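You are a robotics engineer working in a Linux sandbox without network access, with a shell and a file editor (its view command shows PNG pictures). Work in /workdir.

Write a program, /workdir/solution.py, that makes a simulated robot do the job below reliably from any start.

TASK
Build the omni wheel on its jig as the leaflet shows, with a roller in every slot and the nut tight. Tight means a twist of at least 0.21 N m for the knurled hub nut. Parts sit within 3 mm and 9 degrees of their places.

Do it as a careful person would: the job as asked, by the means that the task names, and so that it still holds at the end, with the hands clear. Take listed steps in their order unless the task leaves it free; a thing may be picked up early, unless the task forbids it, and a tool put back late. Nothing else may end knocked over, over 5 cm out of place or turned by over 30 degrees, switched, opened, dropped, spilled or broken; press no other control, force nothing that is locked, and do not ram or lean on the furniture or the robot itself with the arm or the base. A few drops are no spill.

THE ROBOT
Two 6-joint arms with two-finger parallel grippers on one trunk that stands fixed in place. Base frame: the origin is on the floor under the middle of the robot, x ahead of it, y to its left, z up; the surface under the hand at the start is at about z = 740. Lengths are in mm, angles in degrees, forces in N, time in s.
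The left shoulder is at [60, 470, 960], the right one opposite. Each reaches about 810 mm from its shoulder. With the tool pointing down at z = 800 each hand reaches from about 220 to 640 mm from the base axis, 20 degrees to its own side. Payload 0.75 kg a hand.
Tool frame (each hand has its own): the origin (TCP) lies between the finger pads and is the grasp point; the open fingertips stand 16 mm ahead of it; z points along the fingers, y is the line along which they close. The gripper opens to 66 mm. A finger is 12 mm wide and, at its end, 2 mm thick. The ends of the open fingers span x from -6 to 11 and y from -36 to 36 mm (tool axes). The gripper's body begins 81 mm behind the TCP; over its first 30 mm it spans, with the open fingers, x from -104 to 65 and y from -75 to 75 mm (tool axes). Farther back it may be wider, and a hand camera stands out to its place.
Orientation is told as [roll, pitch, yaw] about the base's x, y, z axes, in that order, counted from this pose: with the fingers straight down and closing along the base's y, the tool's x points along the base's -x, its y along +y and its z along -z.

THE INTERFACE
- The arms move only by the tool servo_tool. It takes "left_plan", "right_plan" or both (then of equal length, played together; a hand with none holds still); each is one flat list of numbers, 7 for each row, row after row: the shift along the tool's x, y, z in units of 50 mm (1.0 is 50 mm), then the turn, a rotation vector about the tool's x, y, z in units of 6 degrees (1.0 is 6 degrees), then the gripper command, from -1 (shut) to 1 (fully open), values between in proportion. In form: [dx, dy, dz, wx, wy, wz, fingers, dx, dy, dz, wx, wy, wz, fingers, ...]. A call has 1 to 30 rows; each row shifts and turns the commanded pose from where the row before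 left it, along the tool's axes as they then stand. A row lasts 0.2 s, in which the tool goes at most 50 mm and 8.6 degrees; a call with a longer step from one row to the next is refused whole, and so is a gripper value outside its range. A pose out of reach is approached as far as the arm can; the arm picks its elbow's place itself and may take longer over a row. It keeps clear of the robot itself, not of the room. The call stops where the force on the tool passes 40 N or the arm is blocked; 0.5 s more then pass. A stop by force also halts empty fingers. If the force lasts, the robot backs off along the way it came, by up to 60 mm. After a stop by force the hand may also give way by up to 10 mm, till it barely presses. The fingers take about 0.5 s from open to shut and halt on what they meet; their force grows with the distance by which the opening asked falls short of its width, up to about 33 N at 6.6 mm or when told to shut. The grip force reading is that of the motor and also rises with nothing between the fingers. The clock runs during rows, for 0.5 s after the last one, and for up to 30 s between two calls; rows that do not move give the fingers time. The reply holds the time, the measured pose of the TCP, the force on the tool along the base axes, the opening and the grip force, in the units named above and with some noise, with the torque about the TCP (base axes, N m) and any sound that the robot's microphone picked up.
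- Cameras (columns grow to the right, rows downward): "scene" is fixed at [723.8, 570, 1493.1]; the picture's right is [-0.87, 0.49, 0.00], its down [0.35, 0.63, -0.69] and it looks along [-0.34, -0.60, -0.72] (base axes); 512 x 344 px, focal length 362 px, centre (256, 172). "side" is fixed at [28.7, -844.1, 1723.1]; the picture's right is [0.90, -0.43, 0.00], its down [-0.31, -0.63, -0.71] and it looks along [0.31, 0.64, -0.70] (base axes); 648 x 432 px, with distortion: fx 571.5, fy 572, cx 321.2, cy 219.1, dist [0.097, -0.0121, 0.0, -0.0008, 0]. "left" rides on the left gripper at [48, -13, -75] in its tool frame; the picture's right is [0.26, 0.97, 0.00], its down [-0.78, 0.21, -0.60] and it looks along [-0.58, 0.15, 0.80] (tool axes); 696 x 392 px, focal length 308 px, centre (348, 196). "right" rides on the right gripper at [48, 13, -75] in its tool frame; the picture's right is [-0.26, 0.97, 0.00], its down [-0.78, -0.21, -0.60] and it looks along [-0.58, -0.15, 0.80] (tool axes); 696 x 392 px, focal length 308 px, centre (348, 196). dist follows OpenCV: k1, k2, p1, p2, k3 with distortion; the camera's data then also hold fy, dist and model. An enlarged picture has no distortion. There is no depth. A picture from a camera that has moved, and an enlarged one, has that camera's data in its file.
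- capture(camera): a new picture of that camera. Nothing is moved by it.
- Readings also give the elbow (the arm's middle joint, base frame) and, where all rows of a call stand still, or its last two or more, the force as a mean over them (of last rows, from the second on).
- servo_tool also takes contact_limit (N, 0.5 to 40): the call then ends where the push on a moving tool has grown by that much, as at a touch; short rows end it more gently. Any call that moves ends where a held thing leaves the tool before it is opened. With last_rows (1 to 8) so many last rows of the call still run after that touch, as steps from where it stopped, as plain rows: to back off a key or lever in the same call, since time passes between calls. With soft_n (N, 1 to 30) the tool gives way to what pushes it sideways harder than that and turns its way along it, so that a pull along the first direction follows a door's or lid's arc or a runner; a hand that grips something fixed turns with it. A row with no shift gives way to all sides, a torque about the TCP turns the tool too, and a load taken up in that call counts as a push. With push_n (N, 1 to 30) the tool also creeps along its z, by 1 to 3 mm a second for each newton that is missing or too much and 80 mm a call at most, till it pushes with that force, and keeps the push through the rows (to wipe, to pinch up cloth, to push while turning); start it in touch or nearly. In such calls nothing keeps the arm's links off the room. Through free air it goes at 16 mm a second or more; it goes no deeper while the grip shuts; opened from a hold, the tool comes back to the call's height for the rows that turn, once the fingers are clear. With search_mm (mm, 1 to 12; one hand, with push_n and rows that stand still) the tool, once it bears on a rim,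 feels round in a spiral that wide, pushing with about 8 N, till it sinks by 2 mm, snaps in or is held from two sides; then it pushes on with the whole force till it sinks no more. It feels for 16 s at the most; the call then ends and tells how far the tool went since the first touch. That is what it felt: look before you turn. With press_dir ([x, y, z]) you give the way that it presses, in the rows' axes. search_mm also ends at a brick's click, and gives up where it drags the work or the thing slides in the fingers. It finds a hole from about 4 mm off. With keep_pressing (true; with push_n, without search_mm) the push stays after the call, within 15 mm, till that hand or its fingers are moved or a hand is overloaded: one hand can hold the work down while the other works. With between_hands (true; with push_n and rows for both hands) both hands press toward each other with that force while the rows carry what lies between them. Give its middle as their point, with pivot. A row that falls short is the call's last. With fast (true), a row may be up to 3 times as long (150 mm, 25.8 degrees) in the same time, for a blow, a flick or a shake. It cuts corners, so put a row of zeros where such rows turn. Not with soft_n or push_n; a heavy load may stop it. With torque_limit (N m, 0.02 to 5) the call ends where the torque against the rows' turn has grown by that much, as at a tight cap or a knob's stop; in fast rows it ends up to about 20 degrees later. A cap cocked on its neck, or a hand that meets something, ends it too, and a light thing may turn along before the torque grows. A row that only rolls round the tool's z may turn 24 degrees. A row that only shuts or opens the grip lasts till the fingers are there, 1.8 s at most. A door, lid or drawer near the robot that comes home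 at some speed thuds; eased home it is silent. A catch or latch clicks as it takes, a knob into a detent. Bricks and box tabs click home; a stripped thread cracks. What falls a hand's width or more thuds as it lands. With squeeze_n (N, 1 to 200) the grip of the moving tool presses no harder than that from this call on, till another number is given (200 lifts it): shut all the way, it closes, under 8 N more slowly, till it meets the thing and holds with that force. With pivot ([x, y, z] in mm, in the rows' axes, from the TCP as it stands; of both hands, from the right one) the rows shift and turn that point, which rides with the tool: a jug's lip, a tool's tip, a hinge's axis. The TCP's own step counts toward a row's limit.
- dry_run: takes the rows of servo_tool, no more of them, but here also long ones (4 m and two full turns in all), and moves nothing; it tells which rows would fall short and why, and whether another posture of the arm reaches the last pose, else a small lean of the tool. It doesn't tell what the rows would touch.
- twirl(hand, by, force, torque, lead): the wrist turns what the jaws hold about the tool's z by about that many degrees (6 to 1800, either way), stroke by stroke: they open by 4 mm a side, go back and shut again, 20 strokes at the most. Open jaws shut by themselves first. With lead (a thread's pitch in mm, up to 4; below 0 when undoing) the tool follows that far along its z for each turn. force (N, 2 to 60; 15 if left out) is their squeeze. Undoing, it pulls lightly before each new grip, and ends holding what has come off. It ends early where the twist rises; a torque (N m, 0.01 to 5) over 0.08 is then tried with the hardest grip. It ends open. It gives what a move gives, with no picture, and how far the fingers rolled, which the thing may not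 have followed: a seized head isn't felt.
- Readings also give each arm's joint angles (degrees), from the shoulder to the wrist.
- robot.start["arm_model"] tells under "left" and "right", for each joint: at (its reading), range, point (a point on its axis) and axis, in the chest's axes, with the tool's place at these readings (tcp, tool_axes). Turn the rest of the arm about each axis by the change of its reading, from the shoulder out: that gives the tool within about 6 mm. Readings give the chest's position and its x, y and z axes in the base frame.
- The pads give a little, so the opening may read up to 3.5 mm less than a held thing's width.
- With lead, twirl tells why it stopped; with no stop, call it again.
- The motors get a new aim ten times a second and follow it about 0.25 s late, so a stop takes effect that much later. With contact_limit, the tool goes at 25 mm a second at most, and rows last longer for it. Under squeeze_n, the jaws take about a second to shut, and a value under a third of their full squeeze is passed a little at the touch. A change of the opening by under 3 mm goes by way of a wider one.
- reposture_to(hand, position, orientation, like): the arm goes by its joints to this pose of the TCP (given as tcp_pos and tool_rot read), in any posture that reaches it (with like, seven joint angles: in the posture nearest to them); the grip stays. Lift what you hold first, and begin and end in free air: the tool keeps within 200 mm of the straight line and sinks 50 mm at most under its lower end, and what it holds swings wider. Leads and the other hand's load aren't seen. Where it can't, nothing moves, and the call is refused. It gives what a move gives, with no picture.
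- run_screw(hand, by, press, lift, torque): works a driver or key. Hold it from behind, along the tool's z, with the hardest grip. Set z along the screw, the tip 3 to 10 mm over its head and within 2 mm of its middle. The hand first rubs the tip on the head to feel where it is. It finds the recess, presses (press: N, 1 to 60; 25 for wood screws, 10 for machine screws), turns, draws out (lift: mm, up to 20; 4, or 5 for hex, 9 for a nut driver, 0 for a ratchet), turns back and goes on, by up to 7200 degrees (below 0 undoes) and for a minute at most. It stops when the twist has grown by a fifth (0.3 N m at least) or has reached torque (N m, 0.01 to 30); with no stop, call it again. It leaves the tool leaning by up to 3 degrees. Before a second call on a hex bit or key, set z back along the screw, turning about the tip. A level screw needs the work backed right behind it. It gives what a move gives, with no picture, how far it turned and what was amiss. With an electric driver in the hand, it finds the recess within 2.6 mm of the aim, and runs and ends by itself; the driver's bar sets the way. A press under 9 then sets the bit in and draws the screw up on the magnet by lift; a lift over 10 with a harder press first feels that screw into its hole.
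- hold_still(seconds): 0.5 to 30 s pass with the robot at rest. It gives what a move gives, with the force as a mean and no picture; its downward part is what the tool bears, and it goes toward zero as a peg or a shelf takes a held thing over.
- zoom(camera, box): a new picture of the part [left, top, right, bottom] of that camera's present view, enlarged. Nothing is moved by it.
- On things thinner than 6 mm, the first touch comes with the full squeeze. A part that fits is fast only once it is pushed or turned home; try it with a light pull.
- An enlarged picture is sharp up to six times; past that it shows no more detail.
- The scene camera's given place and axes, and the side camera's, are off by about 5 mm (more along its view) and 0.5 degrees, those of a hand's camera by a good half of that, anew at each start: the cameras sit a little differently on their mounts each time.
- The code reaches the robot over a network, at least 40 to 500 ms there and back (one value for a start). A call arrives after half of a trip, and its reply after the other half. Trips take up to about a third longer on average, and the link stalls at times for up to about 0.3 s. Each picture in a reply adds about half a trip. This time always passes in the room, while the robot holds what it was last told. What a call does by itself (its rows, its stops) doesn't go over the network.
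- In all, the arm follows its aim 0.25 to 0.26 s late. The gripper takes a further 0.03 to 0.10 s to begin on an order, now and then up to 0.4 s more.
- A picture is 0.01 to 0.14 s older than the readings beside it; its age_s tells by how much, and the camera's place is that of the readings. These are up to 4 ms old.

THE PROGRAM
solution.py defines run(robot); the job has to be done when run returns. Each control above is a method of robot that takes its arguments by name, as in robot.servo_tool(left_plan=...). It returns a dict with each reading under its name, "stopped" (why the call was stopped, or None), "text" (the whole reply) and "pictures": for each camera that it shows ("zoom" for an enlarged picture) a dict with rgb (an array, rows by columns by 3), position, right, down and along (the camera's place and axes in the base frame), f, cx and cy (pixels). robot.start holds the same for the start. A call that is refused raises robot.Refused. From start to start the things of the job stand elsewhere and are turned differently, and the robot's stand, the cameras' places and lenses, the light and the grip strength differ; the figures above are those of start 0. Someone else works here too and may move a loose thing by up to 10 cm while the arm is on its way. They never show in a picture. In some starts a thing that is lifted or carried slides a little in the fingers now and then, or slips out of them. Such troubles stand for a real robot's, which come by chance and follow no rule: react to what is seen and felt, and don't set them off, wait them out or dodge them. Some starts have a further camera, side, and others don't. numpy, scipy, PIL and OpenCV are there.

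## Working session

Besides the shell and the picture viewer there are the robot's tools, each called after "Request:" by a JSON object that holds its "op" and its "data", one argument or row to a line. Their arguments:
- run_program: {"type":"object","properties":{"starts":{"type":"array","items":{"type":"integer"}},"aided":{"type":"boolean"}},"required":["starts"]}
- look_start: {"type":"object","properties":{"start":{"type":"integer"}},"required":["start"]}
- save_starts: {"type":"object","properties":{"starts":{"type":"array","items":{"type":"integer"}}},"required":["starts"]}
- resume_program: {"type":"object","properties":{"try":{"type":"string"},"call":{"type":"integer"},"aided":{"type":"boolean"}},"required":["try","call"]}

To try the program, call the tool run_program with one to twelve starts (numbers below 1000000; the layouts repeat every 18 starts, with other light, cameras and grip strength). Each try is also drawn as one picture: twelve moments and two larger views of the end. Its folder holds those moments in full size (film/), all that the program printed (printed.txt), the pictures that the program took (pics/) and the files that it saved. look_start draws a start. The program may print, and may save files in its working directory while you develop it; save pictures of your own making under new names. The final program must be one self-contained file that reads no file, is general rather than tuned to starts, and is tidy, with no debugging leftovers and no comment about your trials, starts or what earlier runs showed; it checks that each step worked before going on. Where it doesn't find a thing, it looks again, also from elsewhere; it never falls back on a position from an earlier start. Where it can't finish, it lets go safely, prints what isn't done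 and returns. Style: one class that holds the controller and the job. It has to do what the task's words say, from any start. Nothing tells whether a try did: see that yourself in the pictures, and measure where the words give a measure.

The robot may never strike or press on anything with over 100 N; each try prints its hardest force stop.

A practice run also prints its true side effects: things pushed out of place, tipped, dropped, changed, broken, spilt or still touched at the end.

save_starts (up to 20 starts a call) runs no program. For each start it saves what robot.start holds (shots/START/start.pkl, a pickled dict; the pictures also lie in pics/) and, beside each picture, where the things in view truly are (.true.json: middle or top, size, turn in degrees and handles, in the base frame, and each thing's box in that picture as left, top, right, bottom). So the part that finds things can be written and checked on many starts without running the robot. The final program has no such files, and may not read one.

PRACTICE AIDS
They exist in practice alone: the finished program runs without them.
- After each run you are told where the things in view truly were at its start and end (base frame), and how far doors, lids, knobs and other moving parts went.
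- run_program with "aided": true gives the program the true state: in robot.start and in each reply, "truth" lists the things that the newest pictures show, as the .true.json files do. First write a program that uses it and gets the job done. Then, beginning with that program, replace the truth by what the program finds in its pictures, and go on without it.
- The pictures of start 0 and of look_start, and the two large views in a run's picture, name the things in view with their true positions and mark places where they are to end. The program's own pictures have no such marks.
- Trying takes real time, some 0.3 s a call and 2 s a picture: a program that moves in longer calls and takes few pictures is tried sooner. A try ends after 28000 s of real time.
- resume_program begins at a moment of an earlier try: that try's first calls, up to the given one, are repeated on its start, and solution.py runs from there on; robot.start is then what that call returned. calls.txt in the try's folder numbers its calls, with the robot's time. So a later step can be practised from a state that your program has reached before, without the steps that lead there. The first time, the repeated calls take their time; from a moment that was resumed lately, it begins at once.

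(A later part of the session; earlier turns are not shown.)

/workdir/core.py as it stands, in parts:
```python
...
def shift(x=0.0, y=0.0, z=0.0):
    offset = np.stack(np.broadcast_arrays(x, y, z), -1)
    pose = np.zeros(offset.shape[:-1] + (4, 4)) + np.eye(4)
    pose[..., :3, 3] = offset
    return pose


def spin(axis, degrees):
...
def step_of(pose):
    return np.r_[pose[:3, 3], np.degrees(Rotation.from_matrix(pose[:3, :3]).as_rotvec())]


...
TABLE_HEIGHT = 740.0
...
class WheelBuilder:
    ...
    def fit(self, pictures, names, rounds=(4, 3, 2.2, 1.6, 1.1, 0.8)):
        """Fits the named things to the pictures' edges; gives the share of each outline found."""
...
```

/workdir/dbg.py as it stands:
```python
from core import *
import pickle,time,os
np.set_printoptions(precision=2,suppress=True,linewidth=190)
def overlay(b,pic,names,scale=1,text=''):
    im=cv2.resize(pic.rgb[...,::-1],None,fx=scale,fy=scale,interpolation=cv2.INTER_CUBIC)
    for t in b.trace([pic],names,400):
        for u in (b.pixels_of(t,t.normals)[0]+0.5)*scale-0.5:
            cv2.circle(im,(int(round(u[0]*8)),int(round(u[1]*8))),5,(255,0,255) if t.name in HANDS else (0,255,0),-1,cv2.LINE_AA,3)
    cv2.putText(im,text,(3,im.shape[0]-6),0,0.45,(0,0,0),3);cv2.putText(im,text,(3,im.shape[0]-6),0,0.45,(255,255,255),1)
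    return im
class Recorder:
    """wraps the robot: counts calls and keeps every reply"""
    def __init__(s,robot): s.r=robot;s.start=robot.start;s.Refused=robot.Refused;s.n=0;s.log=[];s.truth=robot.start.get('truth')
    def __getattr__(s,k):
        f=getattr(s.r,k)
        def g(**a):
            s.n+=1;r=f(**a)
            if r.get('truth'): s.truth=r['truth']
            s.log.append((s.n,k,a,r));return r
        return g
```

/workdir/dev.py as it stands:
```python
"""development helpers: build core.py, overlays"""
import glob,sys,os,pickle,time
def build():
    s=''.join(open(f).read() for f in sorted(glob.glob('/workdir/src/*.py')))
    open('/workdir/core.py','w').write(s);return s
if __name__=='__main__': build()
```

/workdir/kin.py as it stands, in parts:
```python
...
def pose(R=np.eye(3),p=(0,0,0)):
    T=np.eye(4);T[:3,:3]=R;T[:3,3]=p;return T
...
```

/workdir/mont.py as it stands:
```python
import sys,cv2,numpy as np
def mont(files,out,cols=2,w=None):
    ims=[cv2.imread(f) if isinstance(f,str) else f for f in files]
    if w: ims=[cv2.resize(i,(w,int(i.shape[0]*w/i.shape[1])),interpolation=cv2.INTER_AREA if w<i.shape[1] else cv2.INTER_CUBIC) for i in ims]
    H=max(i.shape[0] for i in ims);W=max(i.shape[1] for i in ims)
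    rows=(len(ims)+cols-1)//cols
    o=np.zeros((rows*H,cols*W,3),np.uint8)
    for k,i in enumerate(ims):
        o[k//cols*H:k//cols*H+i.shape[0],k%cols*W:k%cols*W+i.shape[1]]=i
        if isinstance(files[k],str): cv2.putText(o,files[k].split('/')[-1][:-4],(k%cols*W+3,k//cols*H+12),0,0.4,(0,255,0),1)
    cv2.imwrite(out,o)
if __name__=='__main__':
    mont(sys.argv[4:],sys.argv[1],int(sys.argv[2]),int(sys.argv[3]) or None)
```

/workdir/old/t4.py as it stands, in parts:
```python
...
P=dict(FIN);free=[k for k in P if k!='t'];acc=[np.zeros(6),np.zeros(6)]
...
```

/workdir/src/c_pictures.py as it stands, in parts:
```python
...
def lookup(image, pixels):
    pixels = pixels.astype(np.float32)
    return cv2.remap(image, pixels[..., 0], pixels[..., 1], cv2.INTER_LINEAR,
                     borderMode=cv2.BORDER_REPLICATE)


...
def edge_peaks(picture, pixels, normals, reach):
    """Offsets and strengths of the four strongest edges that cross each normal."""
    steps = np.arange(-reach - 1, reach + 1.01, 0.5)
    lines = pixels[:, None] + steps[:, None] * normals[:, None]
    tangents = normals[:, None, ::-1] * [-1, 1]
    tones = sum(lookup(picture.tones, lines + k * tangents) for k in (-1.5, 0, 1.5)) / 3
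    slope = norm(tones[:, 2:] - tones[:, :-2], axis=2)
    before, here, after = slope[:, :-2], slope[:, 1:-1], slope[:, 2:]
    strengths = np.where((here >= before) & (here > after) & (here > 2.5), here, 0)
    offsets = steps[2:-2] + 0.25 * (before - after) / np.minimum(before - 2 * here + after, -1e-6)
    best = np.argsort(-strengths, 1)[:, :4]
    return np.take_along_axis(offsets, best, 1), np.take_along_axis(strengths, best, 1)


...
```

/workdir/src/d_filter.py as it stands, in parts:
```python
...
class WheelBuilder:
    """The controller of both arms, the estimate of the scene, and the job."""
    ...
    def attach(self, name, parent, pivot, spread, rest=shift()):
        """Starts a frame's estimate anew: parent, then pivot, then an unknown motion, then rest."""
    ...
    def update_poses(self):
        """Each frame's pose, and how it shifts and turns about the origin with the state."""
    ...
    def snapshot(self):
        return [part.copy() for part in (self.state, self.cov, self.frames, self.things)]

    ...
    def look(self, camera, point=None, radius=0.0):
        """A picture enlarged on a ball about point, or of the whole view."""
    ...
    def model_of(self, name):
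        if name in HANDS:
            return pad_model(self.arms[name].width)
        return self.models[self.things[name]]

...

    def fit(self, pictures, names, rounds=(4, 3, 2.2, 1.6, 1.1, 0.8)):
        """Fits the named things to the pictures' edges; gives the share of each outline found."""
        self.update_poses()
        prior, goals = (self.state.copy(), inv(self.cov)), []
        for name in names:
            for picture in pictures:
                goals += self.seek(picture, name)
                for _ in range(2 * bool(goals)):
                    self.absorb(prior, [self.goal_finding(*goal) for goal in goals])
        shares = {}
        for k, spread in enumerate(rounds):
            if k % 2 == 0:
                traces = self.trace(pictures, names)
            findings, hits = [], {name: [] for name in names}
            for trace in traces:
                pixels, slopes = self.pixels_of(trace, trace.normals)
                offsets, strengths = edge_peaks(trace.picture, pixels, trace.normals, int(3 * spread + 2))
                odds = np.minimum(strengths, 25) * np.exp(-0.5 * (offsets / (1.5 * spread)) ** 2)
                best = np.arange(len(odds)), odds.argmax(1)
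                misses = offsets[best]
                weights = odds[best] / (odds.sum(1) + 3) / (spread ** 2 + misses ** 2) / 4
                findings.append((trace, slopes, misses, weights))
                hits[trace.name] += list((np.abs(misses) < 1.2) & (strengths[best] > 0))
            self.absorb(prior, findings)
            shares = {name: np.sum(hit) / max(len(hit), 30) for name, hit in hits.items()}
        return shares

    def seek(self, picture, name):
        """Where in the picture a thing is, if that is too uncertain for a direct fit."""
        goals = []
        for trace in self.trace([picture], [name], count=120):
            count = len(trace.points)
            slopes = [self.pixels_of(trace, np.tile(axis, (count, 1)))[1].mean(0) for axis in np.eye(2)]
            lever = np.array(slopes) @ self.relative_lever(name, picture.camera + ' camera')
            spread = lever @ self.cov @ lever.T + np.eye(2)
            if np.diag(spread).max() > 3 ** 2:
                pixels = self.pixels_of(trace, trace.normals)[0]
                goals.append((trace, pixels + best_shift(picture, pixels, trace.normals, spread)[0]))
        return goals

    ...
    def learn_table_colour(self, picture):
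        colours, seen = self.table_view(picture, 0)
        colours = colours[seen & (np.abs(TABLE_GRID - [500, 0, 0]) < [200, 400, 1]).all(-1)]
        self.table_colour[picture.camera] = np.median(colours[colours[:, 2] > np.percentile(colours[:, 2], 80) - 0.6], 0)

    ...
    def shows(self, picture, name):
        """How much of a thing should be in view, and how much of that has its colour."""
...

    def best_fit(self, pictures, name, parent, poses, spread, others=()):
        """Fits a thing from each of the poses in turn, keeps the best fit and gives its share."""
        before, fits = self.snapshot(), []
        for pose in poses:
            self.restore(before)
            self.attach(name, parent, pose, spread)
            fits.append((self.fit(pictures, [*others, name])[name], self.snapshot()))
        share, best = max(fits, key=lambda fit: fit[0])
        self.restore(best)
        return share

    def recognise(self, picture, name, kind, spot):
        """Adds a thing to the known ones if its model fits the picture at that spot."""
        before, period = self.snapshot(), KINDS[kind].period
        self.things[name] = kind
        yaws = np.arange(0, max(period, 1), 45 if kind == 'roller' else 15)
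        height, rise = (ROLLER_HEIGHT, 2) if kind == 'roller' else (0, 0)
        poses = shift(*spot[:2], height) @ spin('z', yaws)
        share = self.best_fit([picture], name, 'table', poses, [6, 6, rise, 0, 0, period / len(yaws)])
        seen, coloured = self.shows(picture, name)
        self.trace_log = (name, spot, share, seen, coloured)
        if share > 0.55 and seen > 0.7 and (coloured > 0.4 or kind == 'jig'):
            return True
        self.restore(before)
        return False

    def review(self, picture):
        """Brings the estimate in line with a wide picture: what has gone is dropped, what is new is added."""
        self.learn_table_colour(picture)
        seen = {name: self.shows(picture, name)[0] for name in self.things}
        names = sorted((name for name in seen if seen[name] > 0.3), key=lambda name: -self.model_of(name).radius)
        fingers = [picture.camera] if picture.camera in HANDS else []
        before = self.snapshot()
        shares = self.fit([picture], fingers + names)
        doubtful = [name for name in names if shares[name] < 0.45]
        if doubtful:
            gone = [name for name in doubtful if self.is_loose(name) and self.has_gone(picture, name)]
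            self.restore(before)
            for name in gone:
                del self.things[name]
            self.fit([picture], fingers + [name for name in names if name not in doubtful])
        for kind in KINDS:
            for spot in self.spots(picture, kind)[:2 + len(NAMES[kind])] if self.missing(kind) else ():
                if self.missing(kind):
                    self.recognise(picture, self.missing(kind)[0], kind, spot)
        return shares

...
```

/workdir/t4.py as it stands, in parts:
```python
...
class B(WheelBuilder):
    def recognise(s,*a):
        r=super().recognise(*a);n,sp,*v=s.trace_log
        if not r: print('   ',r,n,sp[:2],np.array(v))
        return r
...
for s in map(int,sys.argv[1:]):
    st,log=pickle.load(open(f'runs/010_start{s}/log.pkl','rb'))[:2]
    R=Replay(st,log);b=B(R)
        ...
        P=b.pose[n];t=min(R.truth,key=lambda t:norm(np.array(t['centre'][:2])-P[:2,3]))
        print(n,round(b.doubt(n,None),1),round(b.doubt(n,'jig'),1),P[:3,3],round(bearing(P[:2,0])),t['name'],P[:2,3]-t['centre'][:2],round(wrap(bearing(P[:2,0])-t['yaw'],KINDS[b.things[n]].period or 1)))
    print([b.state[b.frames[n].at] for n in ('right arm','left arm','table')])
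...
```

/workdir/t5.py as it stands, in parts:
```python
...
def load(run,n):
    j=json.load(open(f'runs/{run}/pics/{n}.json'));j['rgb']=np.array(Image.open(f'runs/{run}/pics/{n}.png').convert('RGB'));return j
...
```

```bash
cd /workdir && cat > t6.py <<'EOF'
from dbg import *
from mont import mont
import sys,core
class Replay:
    def __init__(s,st,log): s.start=st;s.z=[(a,r) for n,k,a,r in log if k=='zoom']
    def zoom(s,camera,box): a,r=s.z.pop(0);assert a['camera']==camera;s.truth=r['truth'];return r
def put_truth(b,truth):
    b.attach('table', None, shift(500, 0, TABLE_HEIGHT), [0]*6, rest=shift(x=-500));k=0
    for t in truth:
        kind={'hexagon hub':'hub','clamp collar':'collar','rubber roller':'roller'}.get(t['name'],t['name']);name=kind
        if kind=='roller': k+=1;name=f'roller {k}'
        b.things[name]=kind
        b.attach(name,'table',shift(*t['centre'][:2],16 if kind=='roller' else 0)@spin('z',t['yaw']),[.3,.3,.2 if kind=='roller' else 0,0,0,.5])
    b.update_poses()
if __name__=='__main__':
  ims=[]
  for s in map(int,sys.argv[1:]):
    st,log=pickle.load(open(f'runs/010_start{s}/log.pkl','rb'))[:2]
    R=Replay(st,log);b=WheelBuilder(R);put_truth(b,log[1][3]['truth'])
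    for k,cam in enumerate(['scene']+['right']*4+['left']*4):
        p=b.look(cam)
        if cam=='scene': continue
        b.learn_table_colour(p)
        seen={n:b.shows(p,n)[0] for n in b.things};names=sorted((n for n in seen if seen[n]>0.3),key=lambda n:-b.model_of(n).radius)
        P0=b.pose[cam].copy();sh=b.fit([p],[cam]+names)
        print(s,cam,'jump',step_of(inv(P0)@b.pose[cam]),'local',b.state[b.frames[cam].at],np.array(list(sh.values())).round(1))
        if k in(4,8): print('   ',b.state[b.frames[cam+' arm'].at],b.state[b.frames[cam+' camera'].at])
        ims.append(overlay(b,p,[cam]+list(b.things)))
  mont(ims[:9],'v/a.png',3,660)
EOF
python3 t6.py 20 18 23 27
```

```text
20 right jump [-9.17 -4.26  9.25  2.95 -1.83 -0.53] local [-0.02  0.06  0.04  0.03 -0.02  0.01] [0.5 0.9 0.9 1.  0.9 0.9 0.8 0.9 0.9 0.8]
20 right jump [ 0.17  1.06 -0.4  -0.04  0.05 -0.01] local [-0.2   0.12 -0.01  0.01 -0.08  0.  ] [0.6 0.9 0.9 0.9 0.9 0.9 0.9]
20 right jump [ 0.16  0.12 -1.12  0.12 -0.06 -0.11] local [-0.21  0.06 -0.18  0.1  -0.07 -0.02] [0.6 0.9 0.9 0.9 1.  0.9]
20 right jump [ 0.27 -0.36  0.27 -0.18  0.35  0.02] local [ 0.09 -0.05  0.02  0.09  0.13  0.03] [0.6 0.9 0.9 0.7 0.7 0.7]
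    [ 0.48  1.36  0.07 -3.19 -0.97  0.54] [ 0.24  0.05 -0.76 -0.44 -0.21  0.2 ]
20 left jump [-0.54  2.27  1.03 -0.84 -0.17 -0.28] local [ 0.01 -0.01 -0.   -0.01 -0.   -0.  ] [0.9 0.8 0.8 0.9 0.8 0.8 0.8 0.7 0.8 1. ]
20 left jump [ 0.03 -1.03 -0.65  0.07  0.07  0.02] local [-0.15 -0.1  -0.05  0.03 -0.05  0.  ] [0.9 0.8 0.9 0.8 0.8 1.  0.9 0.9]
20 left jump [-0.27  0.35 -0.43 -0.    0.06  0.1 ] local [-0.16 -0.05 -0.1  -0.02 -0.02  0.01] [0.8 0.8 0.7 1.  0.4 0.9 0.9 0.9]
20 left jump [ 0.03  0.14 -0.13 -0.13 -0.01  0.02] local [-0.19  0.09 -0.11 -0.07 -0.06 -0.  ] [0.9 0.7 0.8 0.5 0.8 0.6 0.7 0.7]
    [-0.12  0.23 -0.3   0.62  0.65 -0.4 ] [ 1.76 -0.82  5.24 -0.23  0.32 -0.21]
18 right jump [-0.56 -5.88  0.33  1.39  1.57 -1.02] local [-0.09 -0.01 -0.07  0.01  0.05 -0.01] [0.9 0.9 0.8 0.8 0.7 0.8 0.8 0.6 0.9 0.9]
18 right jump [-0.17  2.01 -0.55  0.09  0.17 -0.  ] local [-0.3   0.12 -0.09 -0.04  0.   -0.03] [0.8 0.9 0.7 0.9 1.  0.7 0.9 1. ]
18 right jump [-0.16  0.09 -1.11  0.08 -0.05 -0.19] local [-0.33  0.12 -0.23  0.05 -0.   -0.08] [0.9 0.9 0.8 0.9 0.9 1.  0.9 0.9]
18 right jump [-0.01 -0.39  0.01  0.15  0.12  0.13] local [-0.31 -0.16 -0.17  0.14  0.01  0.04] [0.9 0.9 0.9 0.8 0.3 0.8 0.5]
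    [-0.45  0.98 -1.34 -0.14  2.7  -1.5 ] [-0.62  2.59 -2.36 -0.05 -0.18  0.22]
18 left jump [ 0.73  3.88  0.81 -1.21  1.02  0.26] local [-0.04 -0.01 -0.04 -0.02  0.03  0.  ] [0.8 0.7 0.8 0.7 0.9 0.9 0.6 0.8 0.9]
18 left jump [ 0.1  -0.96 -0.54  0.18  0.08  0.09] local [-0.26 -0.16 -0.09  0.06 -0.05  0.02] [0.8 0.7 0.9 0.7 0.8]
18 left jump [-0.76  1.31 -0.5   0.06 -0.01  0.17] local [-0.29 -0.05 -0.12 -0.05 -0.07  0.03] [0.7 0.7 0.8 0.7]
18 left jump [ 0.04  0.69 -0.27 -0.21  0.23 -0.02] local [-0.29  0.33 -0.14 -0.19 -0.03 -0.02] [0.7 0.8 0.6 0.6 0.8 0.7 0.8 0.6]
    [ 0.49  0.44 -0.54 -0.15  1.81  0.98] [-0.79 -0.06  2.57 -0.33  0.36 -0.17]
23 right jump [-1.24  0.19 -1.21 -0.28 -0.73  1.37] local [ 0.03  0.    0.01 -0.   -0.02  0.01] [0.8 0.9 0.9 0.9 0.9 0.8 1.  0.9]
23 right jump [ 0.51  1.25  0.76  0.33 -0.1  -0.11] local [0.11 0.01 0.03 0.03 0.   0.01] [0.8 0.9 0.8 0.9 0.9 0.9]
23 right jump [ 0.03 -0.03  0.33  0.02 -0.01 -0.06] local [ 0.07 -0.01  0.05  0.03 -0.02  0.01] [0.8 0.8 0.7 0.8 0.8 0.8]
23 right jump [ 0.13  0.7   0.83  0.11 -0.01 -0.16] local [ 0.05  0.15  0.24  0.05  0.   -0.05] [0.8 0.8 0.9 0.7 0.9 0.8 0.8 0.9 0.7]
    [ 0.46 -0.07  0.13 -0.63 -0.68  1.67] [ 2.97 -1.25  2.05 -0.08 -0.18  0.19]
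23 left jump [-2.11 -2.55 -2.84  0.14 -1.79 -0.62] local [ 0.05 -0.03  0.02 -0.01 -0.03 -0.01] [0.8 0.7 0.9 0.7 0.9 1.  0.5 0.8 0.9]
23 left jump [-0.05  0.43  0.72 -0.12 -0.05  0.04] local [ 0.15  0.06  0.05 -0.05 -0.   -0.03] [0.8 0.7 0.8 0.9 0.4 0.9 1.  0.8]
23 left jump [ 0.51 -1.26  1.83 -0.18 -0.07  0.06] local [ 0.11 -0.    0.19 -0.03 -0.03 -0.01] [0.8 0.8 0.7 0.7 0.8 1.  0.8]
23 left jump [-0.08 -0.73  0.12  0.15 -0.05  0.17] local [ 0.18 -0.33  0.18  0.09  0.02  0.07] [0.8 0.7 0.6 0.3 0.8 0.5 0.6 0.7 0.5]
    [-0.9  -0.23  0.12  1.39 -1.36 -1.59] [-0.66  2.65 -1.21 -0.1   0.04 -0.42]
27 right jump [-0.31  4.59 -2.8  -1.23 -1.18 -0.28] local [ 0.04 -0.    0.03 -0.01 -0.03  0.  ] [0.7 0.9 0.7 1.  1.  0.6 0.9 0.9]
27 right jump [ 0.13 -3.05  1.9   0.05 -0.14 -0.31] local [ 0.38 -0.18  0.08  0.05  0.07  0.03] [0.8 0.7 0.8 0.7 0.9 0.8 0.9 0.9]
27 right jump [1.44 2.57 1.08 0.13 0.03 0.21] local [ 0.47 -0.09  0.16 -0.09  0.11  0.09] [0.8 0.9 0.8 0.9 0.8 0.8 0.6 0.9 0.9 0.9]
27 right jump [-0.25  0.59  0.06 -0.31 -0.05 -0.27] local [ 0.45  0.32  0.17 -0.23  0.11 -0.07] [0.8 0.9 0.7 0.7 0.8 0.5]
    [ 0.46 -0.67  0.77 -0.15 -2.01 -0.15] [-0.52  0.12 -2.11  0.13 -0.13  0.37]
27 left jump [ 5.21 -5.43 -0.14  2.67  2.16 -0.55] local [-0.02  0.05  0.    0.04  0.03  0.01] [0.9 0.9 0.8 0.7 0.8 0.8 0.7 0.8]
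27 left jump [-0.3   2.27 -1.26  0.43  0.05  0.07] local [ 0.04  0.12 -0.02  0.02  0.03 -0.  ] [0.9 0.9 1.  0.8 0.9 0.9 0.8 0.9 1. ]
27 left jump [ 0.12  0.56 -0.64  0.19  0.16 -0.08] local [ 0.22  0.15 -0.02  0.1   0.09 -0.05] [0.9 0.9 0.7 1.  0.8 0.9 0.8 0.9 0.9 0.9 0.6]
27 left jump [-0.1  -0.11  0.01  0.1   0.08  0.08] local [0.16 0.01 0.02 0.09 0.1  0.  ] [0.9 0.8 1.  0.3 0.7 0.7]
    [ 1.4  -0.41  0.25 -4.08  0.08  1.75] [ 2.45  0.78  3.53  0.02  0.19 -0.11]
```

```bash
cd /workdir && python3 - <<'EOF'
s=open('src/d_filter.py').read()
s=s.replace("def fit(self, pictures, names, rounds=(4, 3, 2.2, 1.6, 1.1, 0.8)):","def fit(self, pictures, names, near=50.0, rounds=(4, 3, 2.2, 1.6, 1.1, 0.8)):")
s=s.replace("goals += self.seek(picture, name)","goals += self.seek(picture, name, near)")
s=s.replace("def seek(self, picture, name):","def seek(self, picture, name, near):")
s=s.replace('''            spread = lever @ self.cov @ lever.T + np.eye(2)
''','''            limit = np.array(slopes)[:, :3] @ np.array(slopes)[:, :3].T * near ** 2
            spread = inv(inv(lever @ self.cov @ lever.T + np.eye(2)) + inv(limit))
''')
s=s.replace("def best_fit(self, pictures, name, parent, poses, spread, others=()):","def best_fit(self, pictures, name, parent, poses, spread, others=(), near=50.0):")
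s=s.replace("fits.append((self.fit(pictures, [*others, name])[name], self.snapshot()))","fits.append((self.fit(pictures, [*others, name], near)[name], self.snapshot()))")
s=s.replace("share = self.best_fit([picture], name, 'table', poses, [6, 6, rise, 0, 0, period / len(yaws)])","share = self.best_fit([picture], name, 'table', poses, [200, 200, rise, 0, 0, period / len(yaws)], near=4)")
s=s.replace("if share > 0.55 and seen > 0.7 and (coloured > 0.4 or kind == 'jig'):","if share > 0.6 and (seen > 0.7 and coloured > 0.45 or kind == 'jig' and seen > 0.5):")
open('src/d_filter.py','w').write(s)
EOF
python3 dev.py && python3 t4.py 18 20 | grep -v "^roller [2-58-9]"
```

```text
    False hub [ 266. -466.] [0.02 1.   0.74]
    False hub [ 252. -520.] [0.08 0.93 0.85]
    False hub [ 294. -506.] [0.02 1.   0.54]
    False roller 7 [ 758. -124.] [0.67 1.   0.17]
18 right 5.6 {'right': 0.81}
    False hub [492. -18.] [0.72 0.42 0.52]
    False hub [ 348. -478.] [0.   1.   0.38]
    False hub [ 340. -510.] [0.05 1.   0.59]
18 right 2.6 {'right': 0.85, 'spote': 0.89, 'rol 1': 0.81, 'rol 2': 0.81, 'rol 3': 0.85, 'rol 4': 0.89, 'rol 5': 0.69, 'rol 6': 0.88}
    False roller 7 [ 758. -108.] [0.57 1.   0.09]
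    False roller 7 [ 758. -136.] [0.47 1.   0.06]
18 right 2.5 {'right': 0.86, 'spote': 0.88, 'nutut': 0.85, 'rol 1': 0.77, 'rol 2': 0.85, 'rol 3': 0.8, 'rol 4': 0.78, 'rol 6': 0.89}
    False roller 7 [ 466. -296.] [0.53 0.9  0.4 ]
    False roller 7 [ 418. -270.] [0.7  0.98 0.34]
    False roller 7 [ 756. -122.] [0.6  1.   0.18]
    False roller 7 [472. -54.] [0.67 1.   0.24]
18 right 4.2 {'right': 0.88, 'spote': 0.89, 'hubub': 0.86, 'nutut': 0.88, 'rol 1': 0.73, 'rol 2': 0.63, 'rol 3': 0.33, 'rol 4': 0.3}
    False roller 8 [392. 310.] [0.57 0.51 0.8 ]
18 left 5.3 {'lefft': 0.74, 'nutut': 0.0, 'colar': 0.88}
18 left 0.5 {'lefft': 0.74, 'slote': 0.73, 'rol 7': 0.82, 'rol 8': 0.91, 'rol11': 0.47}
18 left 0.9 {'lefft': 0.74, 'jigig': 0.86, 'slote': 0.74, 'hubub': 0.81, 'nutut': 0.4, 'rol 8': 0.89}
18 left 0.5 {'lefft': 0.76, 'jigig': 0.75, 'slote': 0.74, 'colar': 0.9, 'rol 8': 0.77, 'rol 9': 0.57, 'rol10': 0.57, 'rol11': 0.7, 'rol12': 0.8}
spoked plate 3.3 1.9 [ 640.72 -217.25  737.93] 15 spoked plate [-7.28 -2.25] -1
collar 3.1 1.3 [381.03  35.58 737.63] 0 clamp collar [-5.97 -2.42] 0
roller 1 3.6 2.2 [ 487.97 -267.36  753.43] 69 rubber roller [-7.03 -1.36] 5
roller 6 3.7 2.7 [ 446.51 -353.7   753.78] 62 rubber roller [-7.49 -1.7 ] -2
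nut 3.1 1.1 [465.83 -72.88 737.75] 0 hexagon hub [-64.17  78.12] 0
hub 3.2 1.2 [ 523.42 -153.33  737.84] -1 hexagon hub [-6.58 -2.33] 0
jig 3.1 0.0 [559.65  -2.56 737.73] 89 hexagon hub [ 29.65 148.44] -30
slotted plate 3.3 1.7 [626.01 238.62 737.57] 33 slotted plate [-5.99 -0.38] 0
roller 7 3.6 2.4 [387.   313.78 753.13] 46 rubber roller [-6.   -0.22] -4
roller 10 3.6 2.4 [356.59 276.69 753.43] 49 rubber roller [-6.41 -0.31] -1
roller 11 3.5 2.0 [399.69 240.78 753.23] 2 rubber roller [-6.31 -0.22] -48
roller 12 3.5 2.0 [369.16 203.81 753.46] 51 rubber roller [-5.84 -0.19] 1
[array([-0.07,  0.31,  0.02, -0.2 ,  2.2 , -1.04]), array([ 0.11, -0.05,  0.22, -0.34,  1.68,  0.69]), array([-0.  , -0.  , -2.29, -0.04, -0.02,  0.  ])]
    False hub [436. -30.] [0.9  1.   0.44]
    False roller 7 [ 432. -160.] [0.37 0.68 0.81]
20 right 7.4 {'right': 0.53}
    False nut [ 518. -110.] [0.61 0.89 0.36]
    False roller 7 [ 504. -208.] [0.5  0.65 0.89]
    False roller 7 [510. -82.] [0.57 1.   0.03]
    False roller 7 [490. -76.] [0.62 1.   0.1 ]
20 right 3.1 {'right': 0.54, 'spote': 0.88, 'rol 2': 0.9, 'rol 3': 0.72, 'rol 4': 0.78, 'rol 5': 0.77, 'rol 6': 0.76}
    False roller 7 [758. -42.] [0.5  1.   0.22]
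    False roller 7 [758. -74.] [0.47 1.   0.27]
20 right 2.8 {'right': 0.67, 'spote': 0.91, 'hubub': 0.41, 'rol 2': 0.94, 'rol 4': 0.66, 'rol 5': 0.86, 'rol 6': 0.7}
    False roller 7 [384. -12.] [0.53 0.66 0.9 ]
    False roller 7 [758. -42.] [0.57 1.   0.31]
    False roller 7 [758. -60.] [0.6  1.   0.23]
20 right 3.0 {'right': 0.59, 'spote': 0.91, 'hubub': 0.43, 'nutut': 0.63, 'rol 1': 0.7, 'rol 2': 0.77, 'rol 4': 0.63}
20 left 4.5 {'lefft': 0.88}
20 left 0.9 {'lefft': 0.86, 'slote': 0.82, 'rol 7': 0.93, 'rol 8': 0.63, 'rol 9': 0.94, 'rol10': 0.66, 'rol11': 0.8, 'rol12': 0.92}
20 left 1.3 {'lefft': 0.82, 'jigig': 0.87, 'slote': 0.81, 'nutut': 0.85, 'rol 7': 0.43, 'rol 9': 0.91, 'rol10': 0.7, 'rol11': 0.58, 'rol12': 0.83}
20 left 0.5 {'lefft': 0.86, 'jigig': 0.86, 'slote': 0.73, 'colar': 0.8, 'rol 7': 0.63, 'rol 8': 0.73, 'rol 9': 0.67, 'rol11': 0.6, 'rol12': 0.77}
spoked plate 3.4 1.7 [ 640.28 -185.52  739.56] 23 spoked plate [-2.72 -1.52] -1
hub 4.0 3.1 [ 730.96 -160.9   739.52] 29 spoked plate [87.96 23.1 ] 5
roller 1 3.7 2.5 [ 388.93 -258.58  755.71] 107 rubber roller [-2.07 -1.58] -6
roller 6 3.8 2.7 [ 425.67 -346.78  755.41] 128 rubber roller [-3.33 -1.78] 15
nut 3.3 1.1 [ 530.45 -114.99  739.61] 0 hexagon hub [ 89.45 -83.99] 0
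jig 3.3 0.0 [565.24  -1.   739.58] 90 hexagon hub [124.24  30.  ] -10
slotted plate 3.4 1.6 [629.65 217.76 739.52] 36 slotted plate [-1.35  0.76] 0
collar 3.2 1.2 [413.75  29.65 739.64] 0 clamp collar [-1.25 -0.35] 0
roller 7 3.6 2.0 [414.76 267.8  755.43] 73 rubber roller [-1.24  0.8 ] 2
roller 10 3.7 2.2 [429.4  312.98 755.88] 56 rubber roller [-1.6  -0.02] -15
roller 11 3.7 2.1 [482.14 294.9  755.75] -2 rubber roller [-1.86 -0.1 ] -73
roller 12 3.5 1.6 [452.2  204.34 755.38] 70 rubber roller [-1.8   0.34] -1
[array([ 0.28,  1.06,  0.29, -3.  , -0.77,  0.54]), array([-0.17,  0.07, -0.08,  0.59,  0.63, -0.44]), array([ 0.  ,  0.  , -0.39, -0.01,  0.03,  0.  ])]
```

```bash
cd /workdir && python3 - <<'EOF'
s=open('src/c_pictures.py').read()
s=s.replace('''    tones = sum(lookup(picture.tones, lines + k * tangents) for k in (-1.5, 0, 1.5)) / 3
    slope = norm(tones[:, 2:] - tones[:, :-2], axis=2)
    before, here, after = slope[:, :-2], slope[:, 1:-1], slope[:, 2:]
    strengths = np.where((here >= before) & (here > after) & (here > 2.5), here, 0)
''','''    left, middle, right = [lookup(picture.tones, lines + k * tangents) for k in (-1.5, 0, 1.5)]
    tones = (left + middle + right) / 3
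    slope = norm(tones[:, 2:] - tones[:, :-2], axis=2)
    before, here, after = slope[:, :-2], slope[:, 1:-1], slope[:, 2:]
    aslant = norm(right - left, axis=2)[:, 2:-2] > 1.6 * here
    strengths = np.where((here >= before) & (here > after) & (here > 2.5) & ~aslant, here, 0)
''')
open('src/c_pictures.py','w').write(s)
s=open('src/d_filter.py').read()
s=s.replace("if share > 0.6 and (seen > 0.7 and coloured > 0.45 or kind == 'jig' and seen > 0.5):","if share > 0.45 and (seen > 0.7 and coloured > 0.4 or kind == 'jig' and seen > 0.5):")
s=s.replace("shares[name] < 0.45]","shares[name] < 0.3]")
open('src/d_filter.py','w').write(s)
s=open('t4.py').read()
s=s.replace("if not r: print","if not r or 'roller' not in n: print")
s=s.replace("        print(n,round(b.doubt","        if norm(P[:2,3]-t['centre'][:2])>12: print(n,round(b.doubt")
open('t4.py','w').write(s)
EOF
python3 dev.py && python3 t4.py 18 20 23 27 | cut -c1-170
```

```text
    True spoked plate [ 668. -208.] [0.71 1.   0.83]
    False hub [ 268. -464.] [0.03 0.99 0.62]
    False hub [ 294. -504.] [0.02 1.   0.54]
    False hub [ 740. -120.] [0.26 1.   0.66]
    True collar [392.  34.] [0.85 0.81 0.72]
    False roller 7 [ 758. -124.] [0.43 1.   0.12]
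18 right 4.7 {'right': 0.79}
    False hub [492. -18.] [0.48 0.31 0.44]
    False hub [ 348. -478.] [0.03 0.87 0.56]
    False hub [ 340. -510.] [0.04 0.99 0.7 ]
    True nut [462. -72.] [0.98 1.   0.95]
18 right 2.5 {'right': 0.85, 'spote': 0.72, 'rol 1': 0.63, 'rol 2': 0.33, 'rol 3': 0.71, 'rol 4': 0.62, 'rol 5': 0.71, 'rol 6': 0.63}
    True hub [ 526. -154.] [0.67 1.   0.65]
    False roller 7 [ 758. -108.] [0.37 1.   0.05]
    False roller 7 [ 758. -138.] [0.23 1.   0.08]
18 right 1.7 {'right': 0.85, 'spote': 0.7, 'nutut': 0.83, 'rol 1': 0.67, 'rol 2': 0.35, 'rol 3': 0.74, 'rol 4': 0.65, 'rol 5': 0.74}
    True jig [564.  -8.] [0.85 0.71 0.24]
    False roller 7 [ 466. -294.] [0.27 0.86 0.38]
    False roller 7 [ 418. -270.] [0.23 0.86 0.37]
    False roller 7 [ 758. -126.] [0.43 1.   0.08]
    False roller 7 [472. -54.] [0.2  0.93 0.07]
18 right 2.8 {'right': 0.81, 'spote': 0.69, 'hubub': 0.75, 'nutut': 0.84, 'rol 1': 0.67, 'rol 2': 0.33, 'rol 3': 0.27, 'rol 4': 0.27}
    False slotted plate [626. 238.] [0.41 1.   0.84]
    False roller 8 [432. 276.] [0.37 0.71 0.8 ]
18 left 3.8 {'lefft': 0.72, 'nutut': 0.0, 'colar': 0.86}
    False slotted plate [636. 250.] [0.28 0.99 0.81]
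18 left 0.9 {'lefft': 0.69, 'rol 7': 0.65, 'rol 8': 0.63, 'rol11': 0.65}
    True slotted plate [622. 230.] [0.46 0.89 0.88]
18 left 0.9 {'lefft': 0.74, 'jigig': 0.81, 'hubub': 0.64, 'nutut': 0.35, 'rol 7': 0.64}
18 left 0.3 {'lefft': 0.7, 'jigig': 0.67, 'slote': 0.4, 'colar': 0.78, 'rol 7': 0.6, 'rol 9': 0.33, 'rol10': 0.53, 'rol11': 0.5, 'rol12': 0.63}
nut 3.2 1.0 [465.64 -72.78 737.08] 0 hexagon hub [-64.36  78.22] 0
jig 3.3 0.0 [559.44  -1.79 737.14] 90 hexagon hub [ 29.44 149.21] -29
[array([-0.03,  0.38,  0.03, -0.22,  2.14, -1.09]), array([ 0.23,  0.13,  0.07, -0.39,  1.81,  0.85]), array([-0.  , -0.  , -2.92, -0.03, -0.06, -0.  ])]
    True spoked plate [ 630. -170.] [0.77 0.99 0.83]
    True hub [436. -30.] [0.75 1.   0.47]
    False roller 7 [ 432. -160.] [0.3  0.68 0.78]
20 right 3.4 {'right': 0.48}
    False nut [ 518. -110.] [0.39 0.88 0.37]
    False roller 7 [ 504. -208.] [0.27 0.73 0.62]
    False roller 7 [506. -84.] [0.37 1.   0.09]
20 right 1.5 {'right': 0.52, 'spote': 0.76, 'rol 2': 0.79, 'rol 3': 0.52, 'rol 4': 0.58, 'rol 5': 0.57, 'rol 6': 0.43}
    True nut [ 530. -120.] [0.95 1.   0.96]
    False roller 7 [758. -40.] [0.23 1.   0.28]
    False roller 7 [758. -72.] [0.33 1.   0.1 ]
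20 right 1.6 {'right': 0.51, 'spote': 0.76, 'rol 2': 0.73, 'rol 3': 0.24, 'rol 5': 0.67, 'rol 6': 0.57}
    True jig [570. -14.] [0.85 0.63 0.2 ]
    False roller 7 [384. -12.] [0.33 0.66 0.76]
    False roller 7 [758. -42.] [0.4  1.   0.27]
    False roller 7 [758. -70.] [0.33 1.   0.06]
20 right 2.6 {'right': 0.47, 'spote': 0.68, 'hubub': 0.7, 'nutut': 0.77, 'rol 1': 0.57, 'rol 2': 0.63, 'rol 3': 0.43}
    False slotted plate [626. 212.] [0.4  1.   0.86]
    True collar [416.  26.] [0.88 1.   0.73]
20 left 2.8 {'lefft': 0.85, 'hubub': 0.7}
    False slotted plate [632. 230.] [0.27 0.91 0.76]
20 left 1.0 {'lefft': 0.86, 'rol 7': 0.68, 'rol 8': 0.31, 'rol 9': 0.57, 'rol10': 0.66, 'rol11': 0.37, 'rol12': 0.75}
    False slotted plate [624. 210.] [0.45 0.99 0.84]
20 left 1.0 {'lefft': 0.81, 'jigig': 0.88, 'nutut': 0.82, 'rol 7': 0.37, 'rol 8': 0.3, 'rol10': 0.81, 'rol11': 0.41, 'rol12': 0.64}
    True slotted plate [624. 222.] [0.47 1.   0.86]
20 left 1.1 {'lefft': 0.83, 'jigig': 0.85, 'colar': 0.75, 'rol 7': 0.5, 'rol 8': 0.47, 'rol 9': 0.63, 'rol10': 0.43, 'rol12': 0.57}
nut 3.2 1.1 [ 530.19 -113.84  739.46] 0 hexagon hub [ 89.19 -82.84] 0
jig 3.2 0.0 [564.4   -0.07 739.49] 90 hexagon hub [123.4   30.93] -10
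[array([ 0.43,  1.1 ,  0.31, -3.01, -0.88,  0.55]), array([-0.1 ,  0.25, -0.23,  0.51,  0.74, -0.41]), array([ 0.  ,  0.  , -0.51,  0.02, -0.  , -0.  ])]
    True spoked plate [ 622. -210.] [0.69 1.   0.87]
    False hub [ 758. -286.] [0.4  1.   0.75]
    False hub [ 270. -520.] [0.   0.99 0.28]
    False hub [ 280. -480.] [0.   1.   0.24]
    False nut [456. -60.] [0.8  0.52 0.95]
23 right 4.1 {'right': 0.78}
    True hub [ 500. -120.] [0.63 1.   0.67]
    True nut [472. -64.] [0.96 0.85 0.98]
    False roller 7 [506. -82.] [0.38 1.   0.07]
23 right 1.7 {'right': 0.76, 'spote': 0.69, 'rol 1': 0.59, 'rol 4': 0.72, 'rol 6': 0.68}
23 right 0.8 {'right': 0.76, 'spote': 0.62, 'hubub': 0.63, 'nutut': 0.85, 'rol 1': 0.63, 'rol 4': 0.73, 'rol 6': 0.66}
    True jig [574. -14.] [0.85 0.66 0.22]
    False collar [416. 104.] [0.93 0.42 0.76]
    False roller 7 [412. 206.] [0.86 0.67 0.71]
23 right 2.0 {'right': 0.76, 'spote': 0.65, 'hubub': 0.66, 'nutut': 0.64, 'rol 1': 0.6, 'rol 2': 0.63, 'rol 3': 0.5, 'rol 4': 0.37}
    False slotted plate [608. 224.] [0.26 1.   0.66]
    True collar [402. 110.] [0.83 1.   0.51]
23 left 3.0 {'lefft': 0.84, 'nutut': 0.0}
    False slotted plate [648. 238.] [0.23 0.94 0.71]
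23 left 1.2 {'lefft': 0.81, 'rol 7': 0.63, 'rol 8': 0.66, 'rol 9': 0.71, 'rol10': 0.38, 'rol11': 0.23, 'rol12': 0.53}
    False slotted plate [638. 216.] [0.26 0.84 0.64]
23 left 1.5 {'lefft': 0.81, 'jigig': 0.8, 'hubub': 0.56, 'nutut': 0.29, 'rol 7': 0.6, 'rol 9': 0.67, 'rol10': 0.27, 'rol12': 0.45}
    False slotted plate [640. 222.] [0.3  1.   0.75]
23 left 1.3 {'lefft': 0.75, 'jigig': 0.85, 'colar': 0.81, 'rol 2': 0.43, 'rol 7': 0.5, 'rol 9': 0.5, 'rol11': 0.57, 'rol12': 0.23}
nut 3.4 1.1 [468.42 -64.44 739.55] 0 hexagon hub [-32.58  54.56] 0
jig 3.4 0.0 [568.76  -2.08 739.56] 90 hexagon hub [ 67.76 116.92] 11
[array([ 0.09,  0.24, -0.15, -0.61, -0.63,  1.42]), array([-0.55,  0.34, -0.57,  1.23, -1.26, -1.  ]), array([ 0.  , -0.  , -0.41,  0.05,  0.02,  0.  ])]
    False spoked plate [ 758. -150.] [0.17 1.   0.65]
    False spoked plate [ 610. -176.] [0.19 1.   0.64]
    False hub [ 270. -488.] [0.   1.   0.78]
    False hub [ 286. -426.] [0.   1.   0.33]
    True hub [ 728. -166.] [0.48 1.   0.68]
    True nut [424. -64.] [0.89 1.   0.92]
27 right 4.2 {'right': 0.75}
    False roller 7 [488. -42.] [0.42 1.   0.2 ]
27 right 1.5 {'right': 0.76, 'hubub': 0.36, 'rol 1': 0.53, 'rol 2': 0.7, 'rol 3': 0.68, 'rol 4': 0.44, 'rol 5': 0.68, 'rol 6': 0.53}
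    True jig [580. -12.] [0.95 0.69 0.1 ]
    True spoked plate [ 630. -148.] [0.72 1.   0.82]
    True collar [532.  90.] [0.85 0.95 0.69]
    False roller 7 [ 490. -316.] [0.43 0.74 0.69]
    False roller 8 [ 452. -188.] [0.42 1.   0.27]
    False roller 8 [ 458. -116.] [0.57 1.   0.31]
    False roller 8 [ 488. -198.] [0.29 1.   0.2 ]
27 right 4.9 {'right': 0.7, 'hubub': 0.13, 'rol 1': 0.67, 'rol 2': 0.73, 'rol 3': 0.62, 'rol 4': 0.56, 'rol 5': 0.67, 'rol 6': 0.64}
    False roller 8 [ 500. -270.] [0.27 0.88 0.43]
    False roller 8 [ 442. -120.] [0.37 1.   0.25]
    False roller 8 [ 450. -252.] [0.3  0.92 0.28]
    False roller 8 [424. -36.] [0.33 1.   0.3 ]
27 right 2.1 {'right': 0.76, 'jigig': 0.83, 'spote': 0.7, 'hubub': 0.21, 'nutut': 0.85, 'rol 1': 0.63, 'rol 2': 0.3, 'rol 4': 0.43}
    True slotted plate [660. 226.] [0.61 1.   0.91]
27 left 2.4 {'lefft': 0.88, 'nutut': 0.96}
27 left 0.9 {'lefft': 0.89, 'slote': 0.6, 'colar': 0.8, 'rol 8': 0.63, 'rol 9': 0.76, 'rol10': 0.43, 'rol11': 0.55, 'rol12': 0.3}
27 left 0.9 {'lefft': 0.86, 'jigig': 0.81, 'slote': 0.69, 'nutut': 0.77, 'colar': 0.94, 'rol 1': 0.33, 'rol 8': 0.72, 'rol 9': 0.75, 'rol10': 0.59, 'rol11': 0.53, 'rol12'
27 left 0.5 {'lefft': 0.85, 'jigig': 0.87, 'slote': 0.62, 'colar': 0.92, 'rol 9': 0.57, 'rol10': 0.47, 'rol12': 0.2}
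hub 4.3 3.0 [ 761.29 -156.43  742.49] 30 spoked plate [140.29 -10.43] -7
nut 3.1 0.9 [437.29 -48.61 742.12] 0 hexagon hub [-7.71 85.39] 0
jig 3.1 0.0 [571.72   2.74 742.31] 90 clamp collar [ 47.72 -89.26] 11
roller 7 3.9 2.5 [ 433.54 -299.49  758.01] 149 rubber roller [ 8.54 17.51] 75
[array([ 0.35,  0.04, -0.46, -0.26, -1.81, -0.5 ]), array([ 1.81, -0.13, -0.45, -4.01,  0.36,  1.58]), array([ 0.  ,  0.  ,  2.22,  0.02, -0.07, -0.  ])]
```

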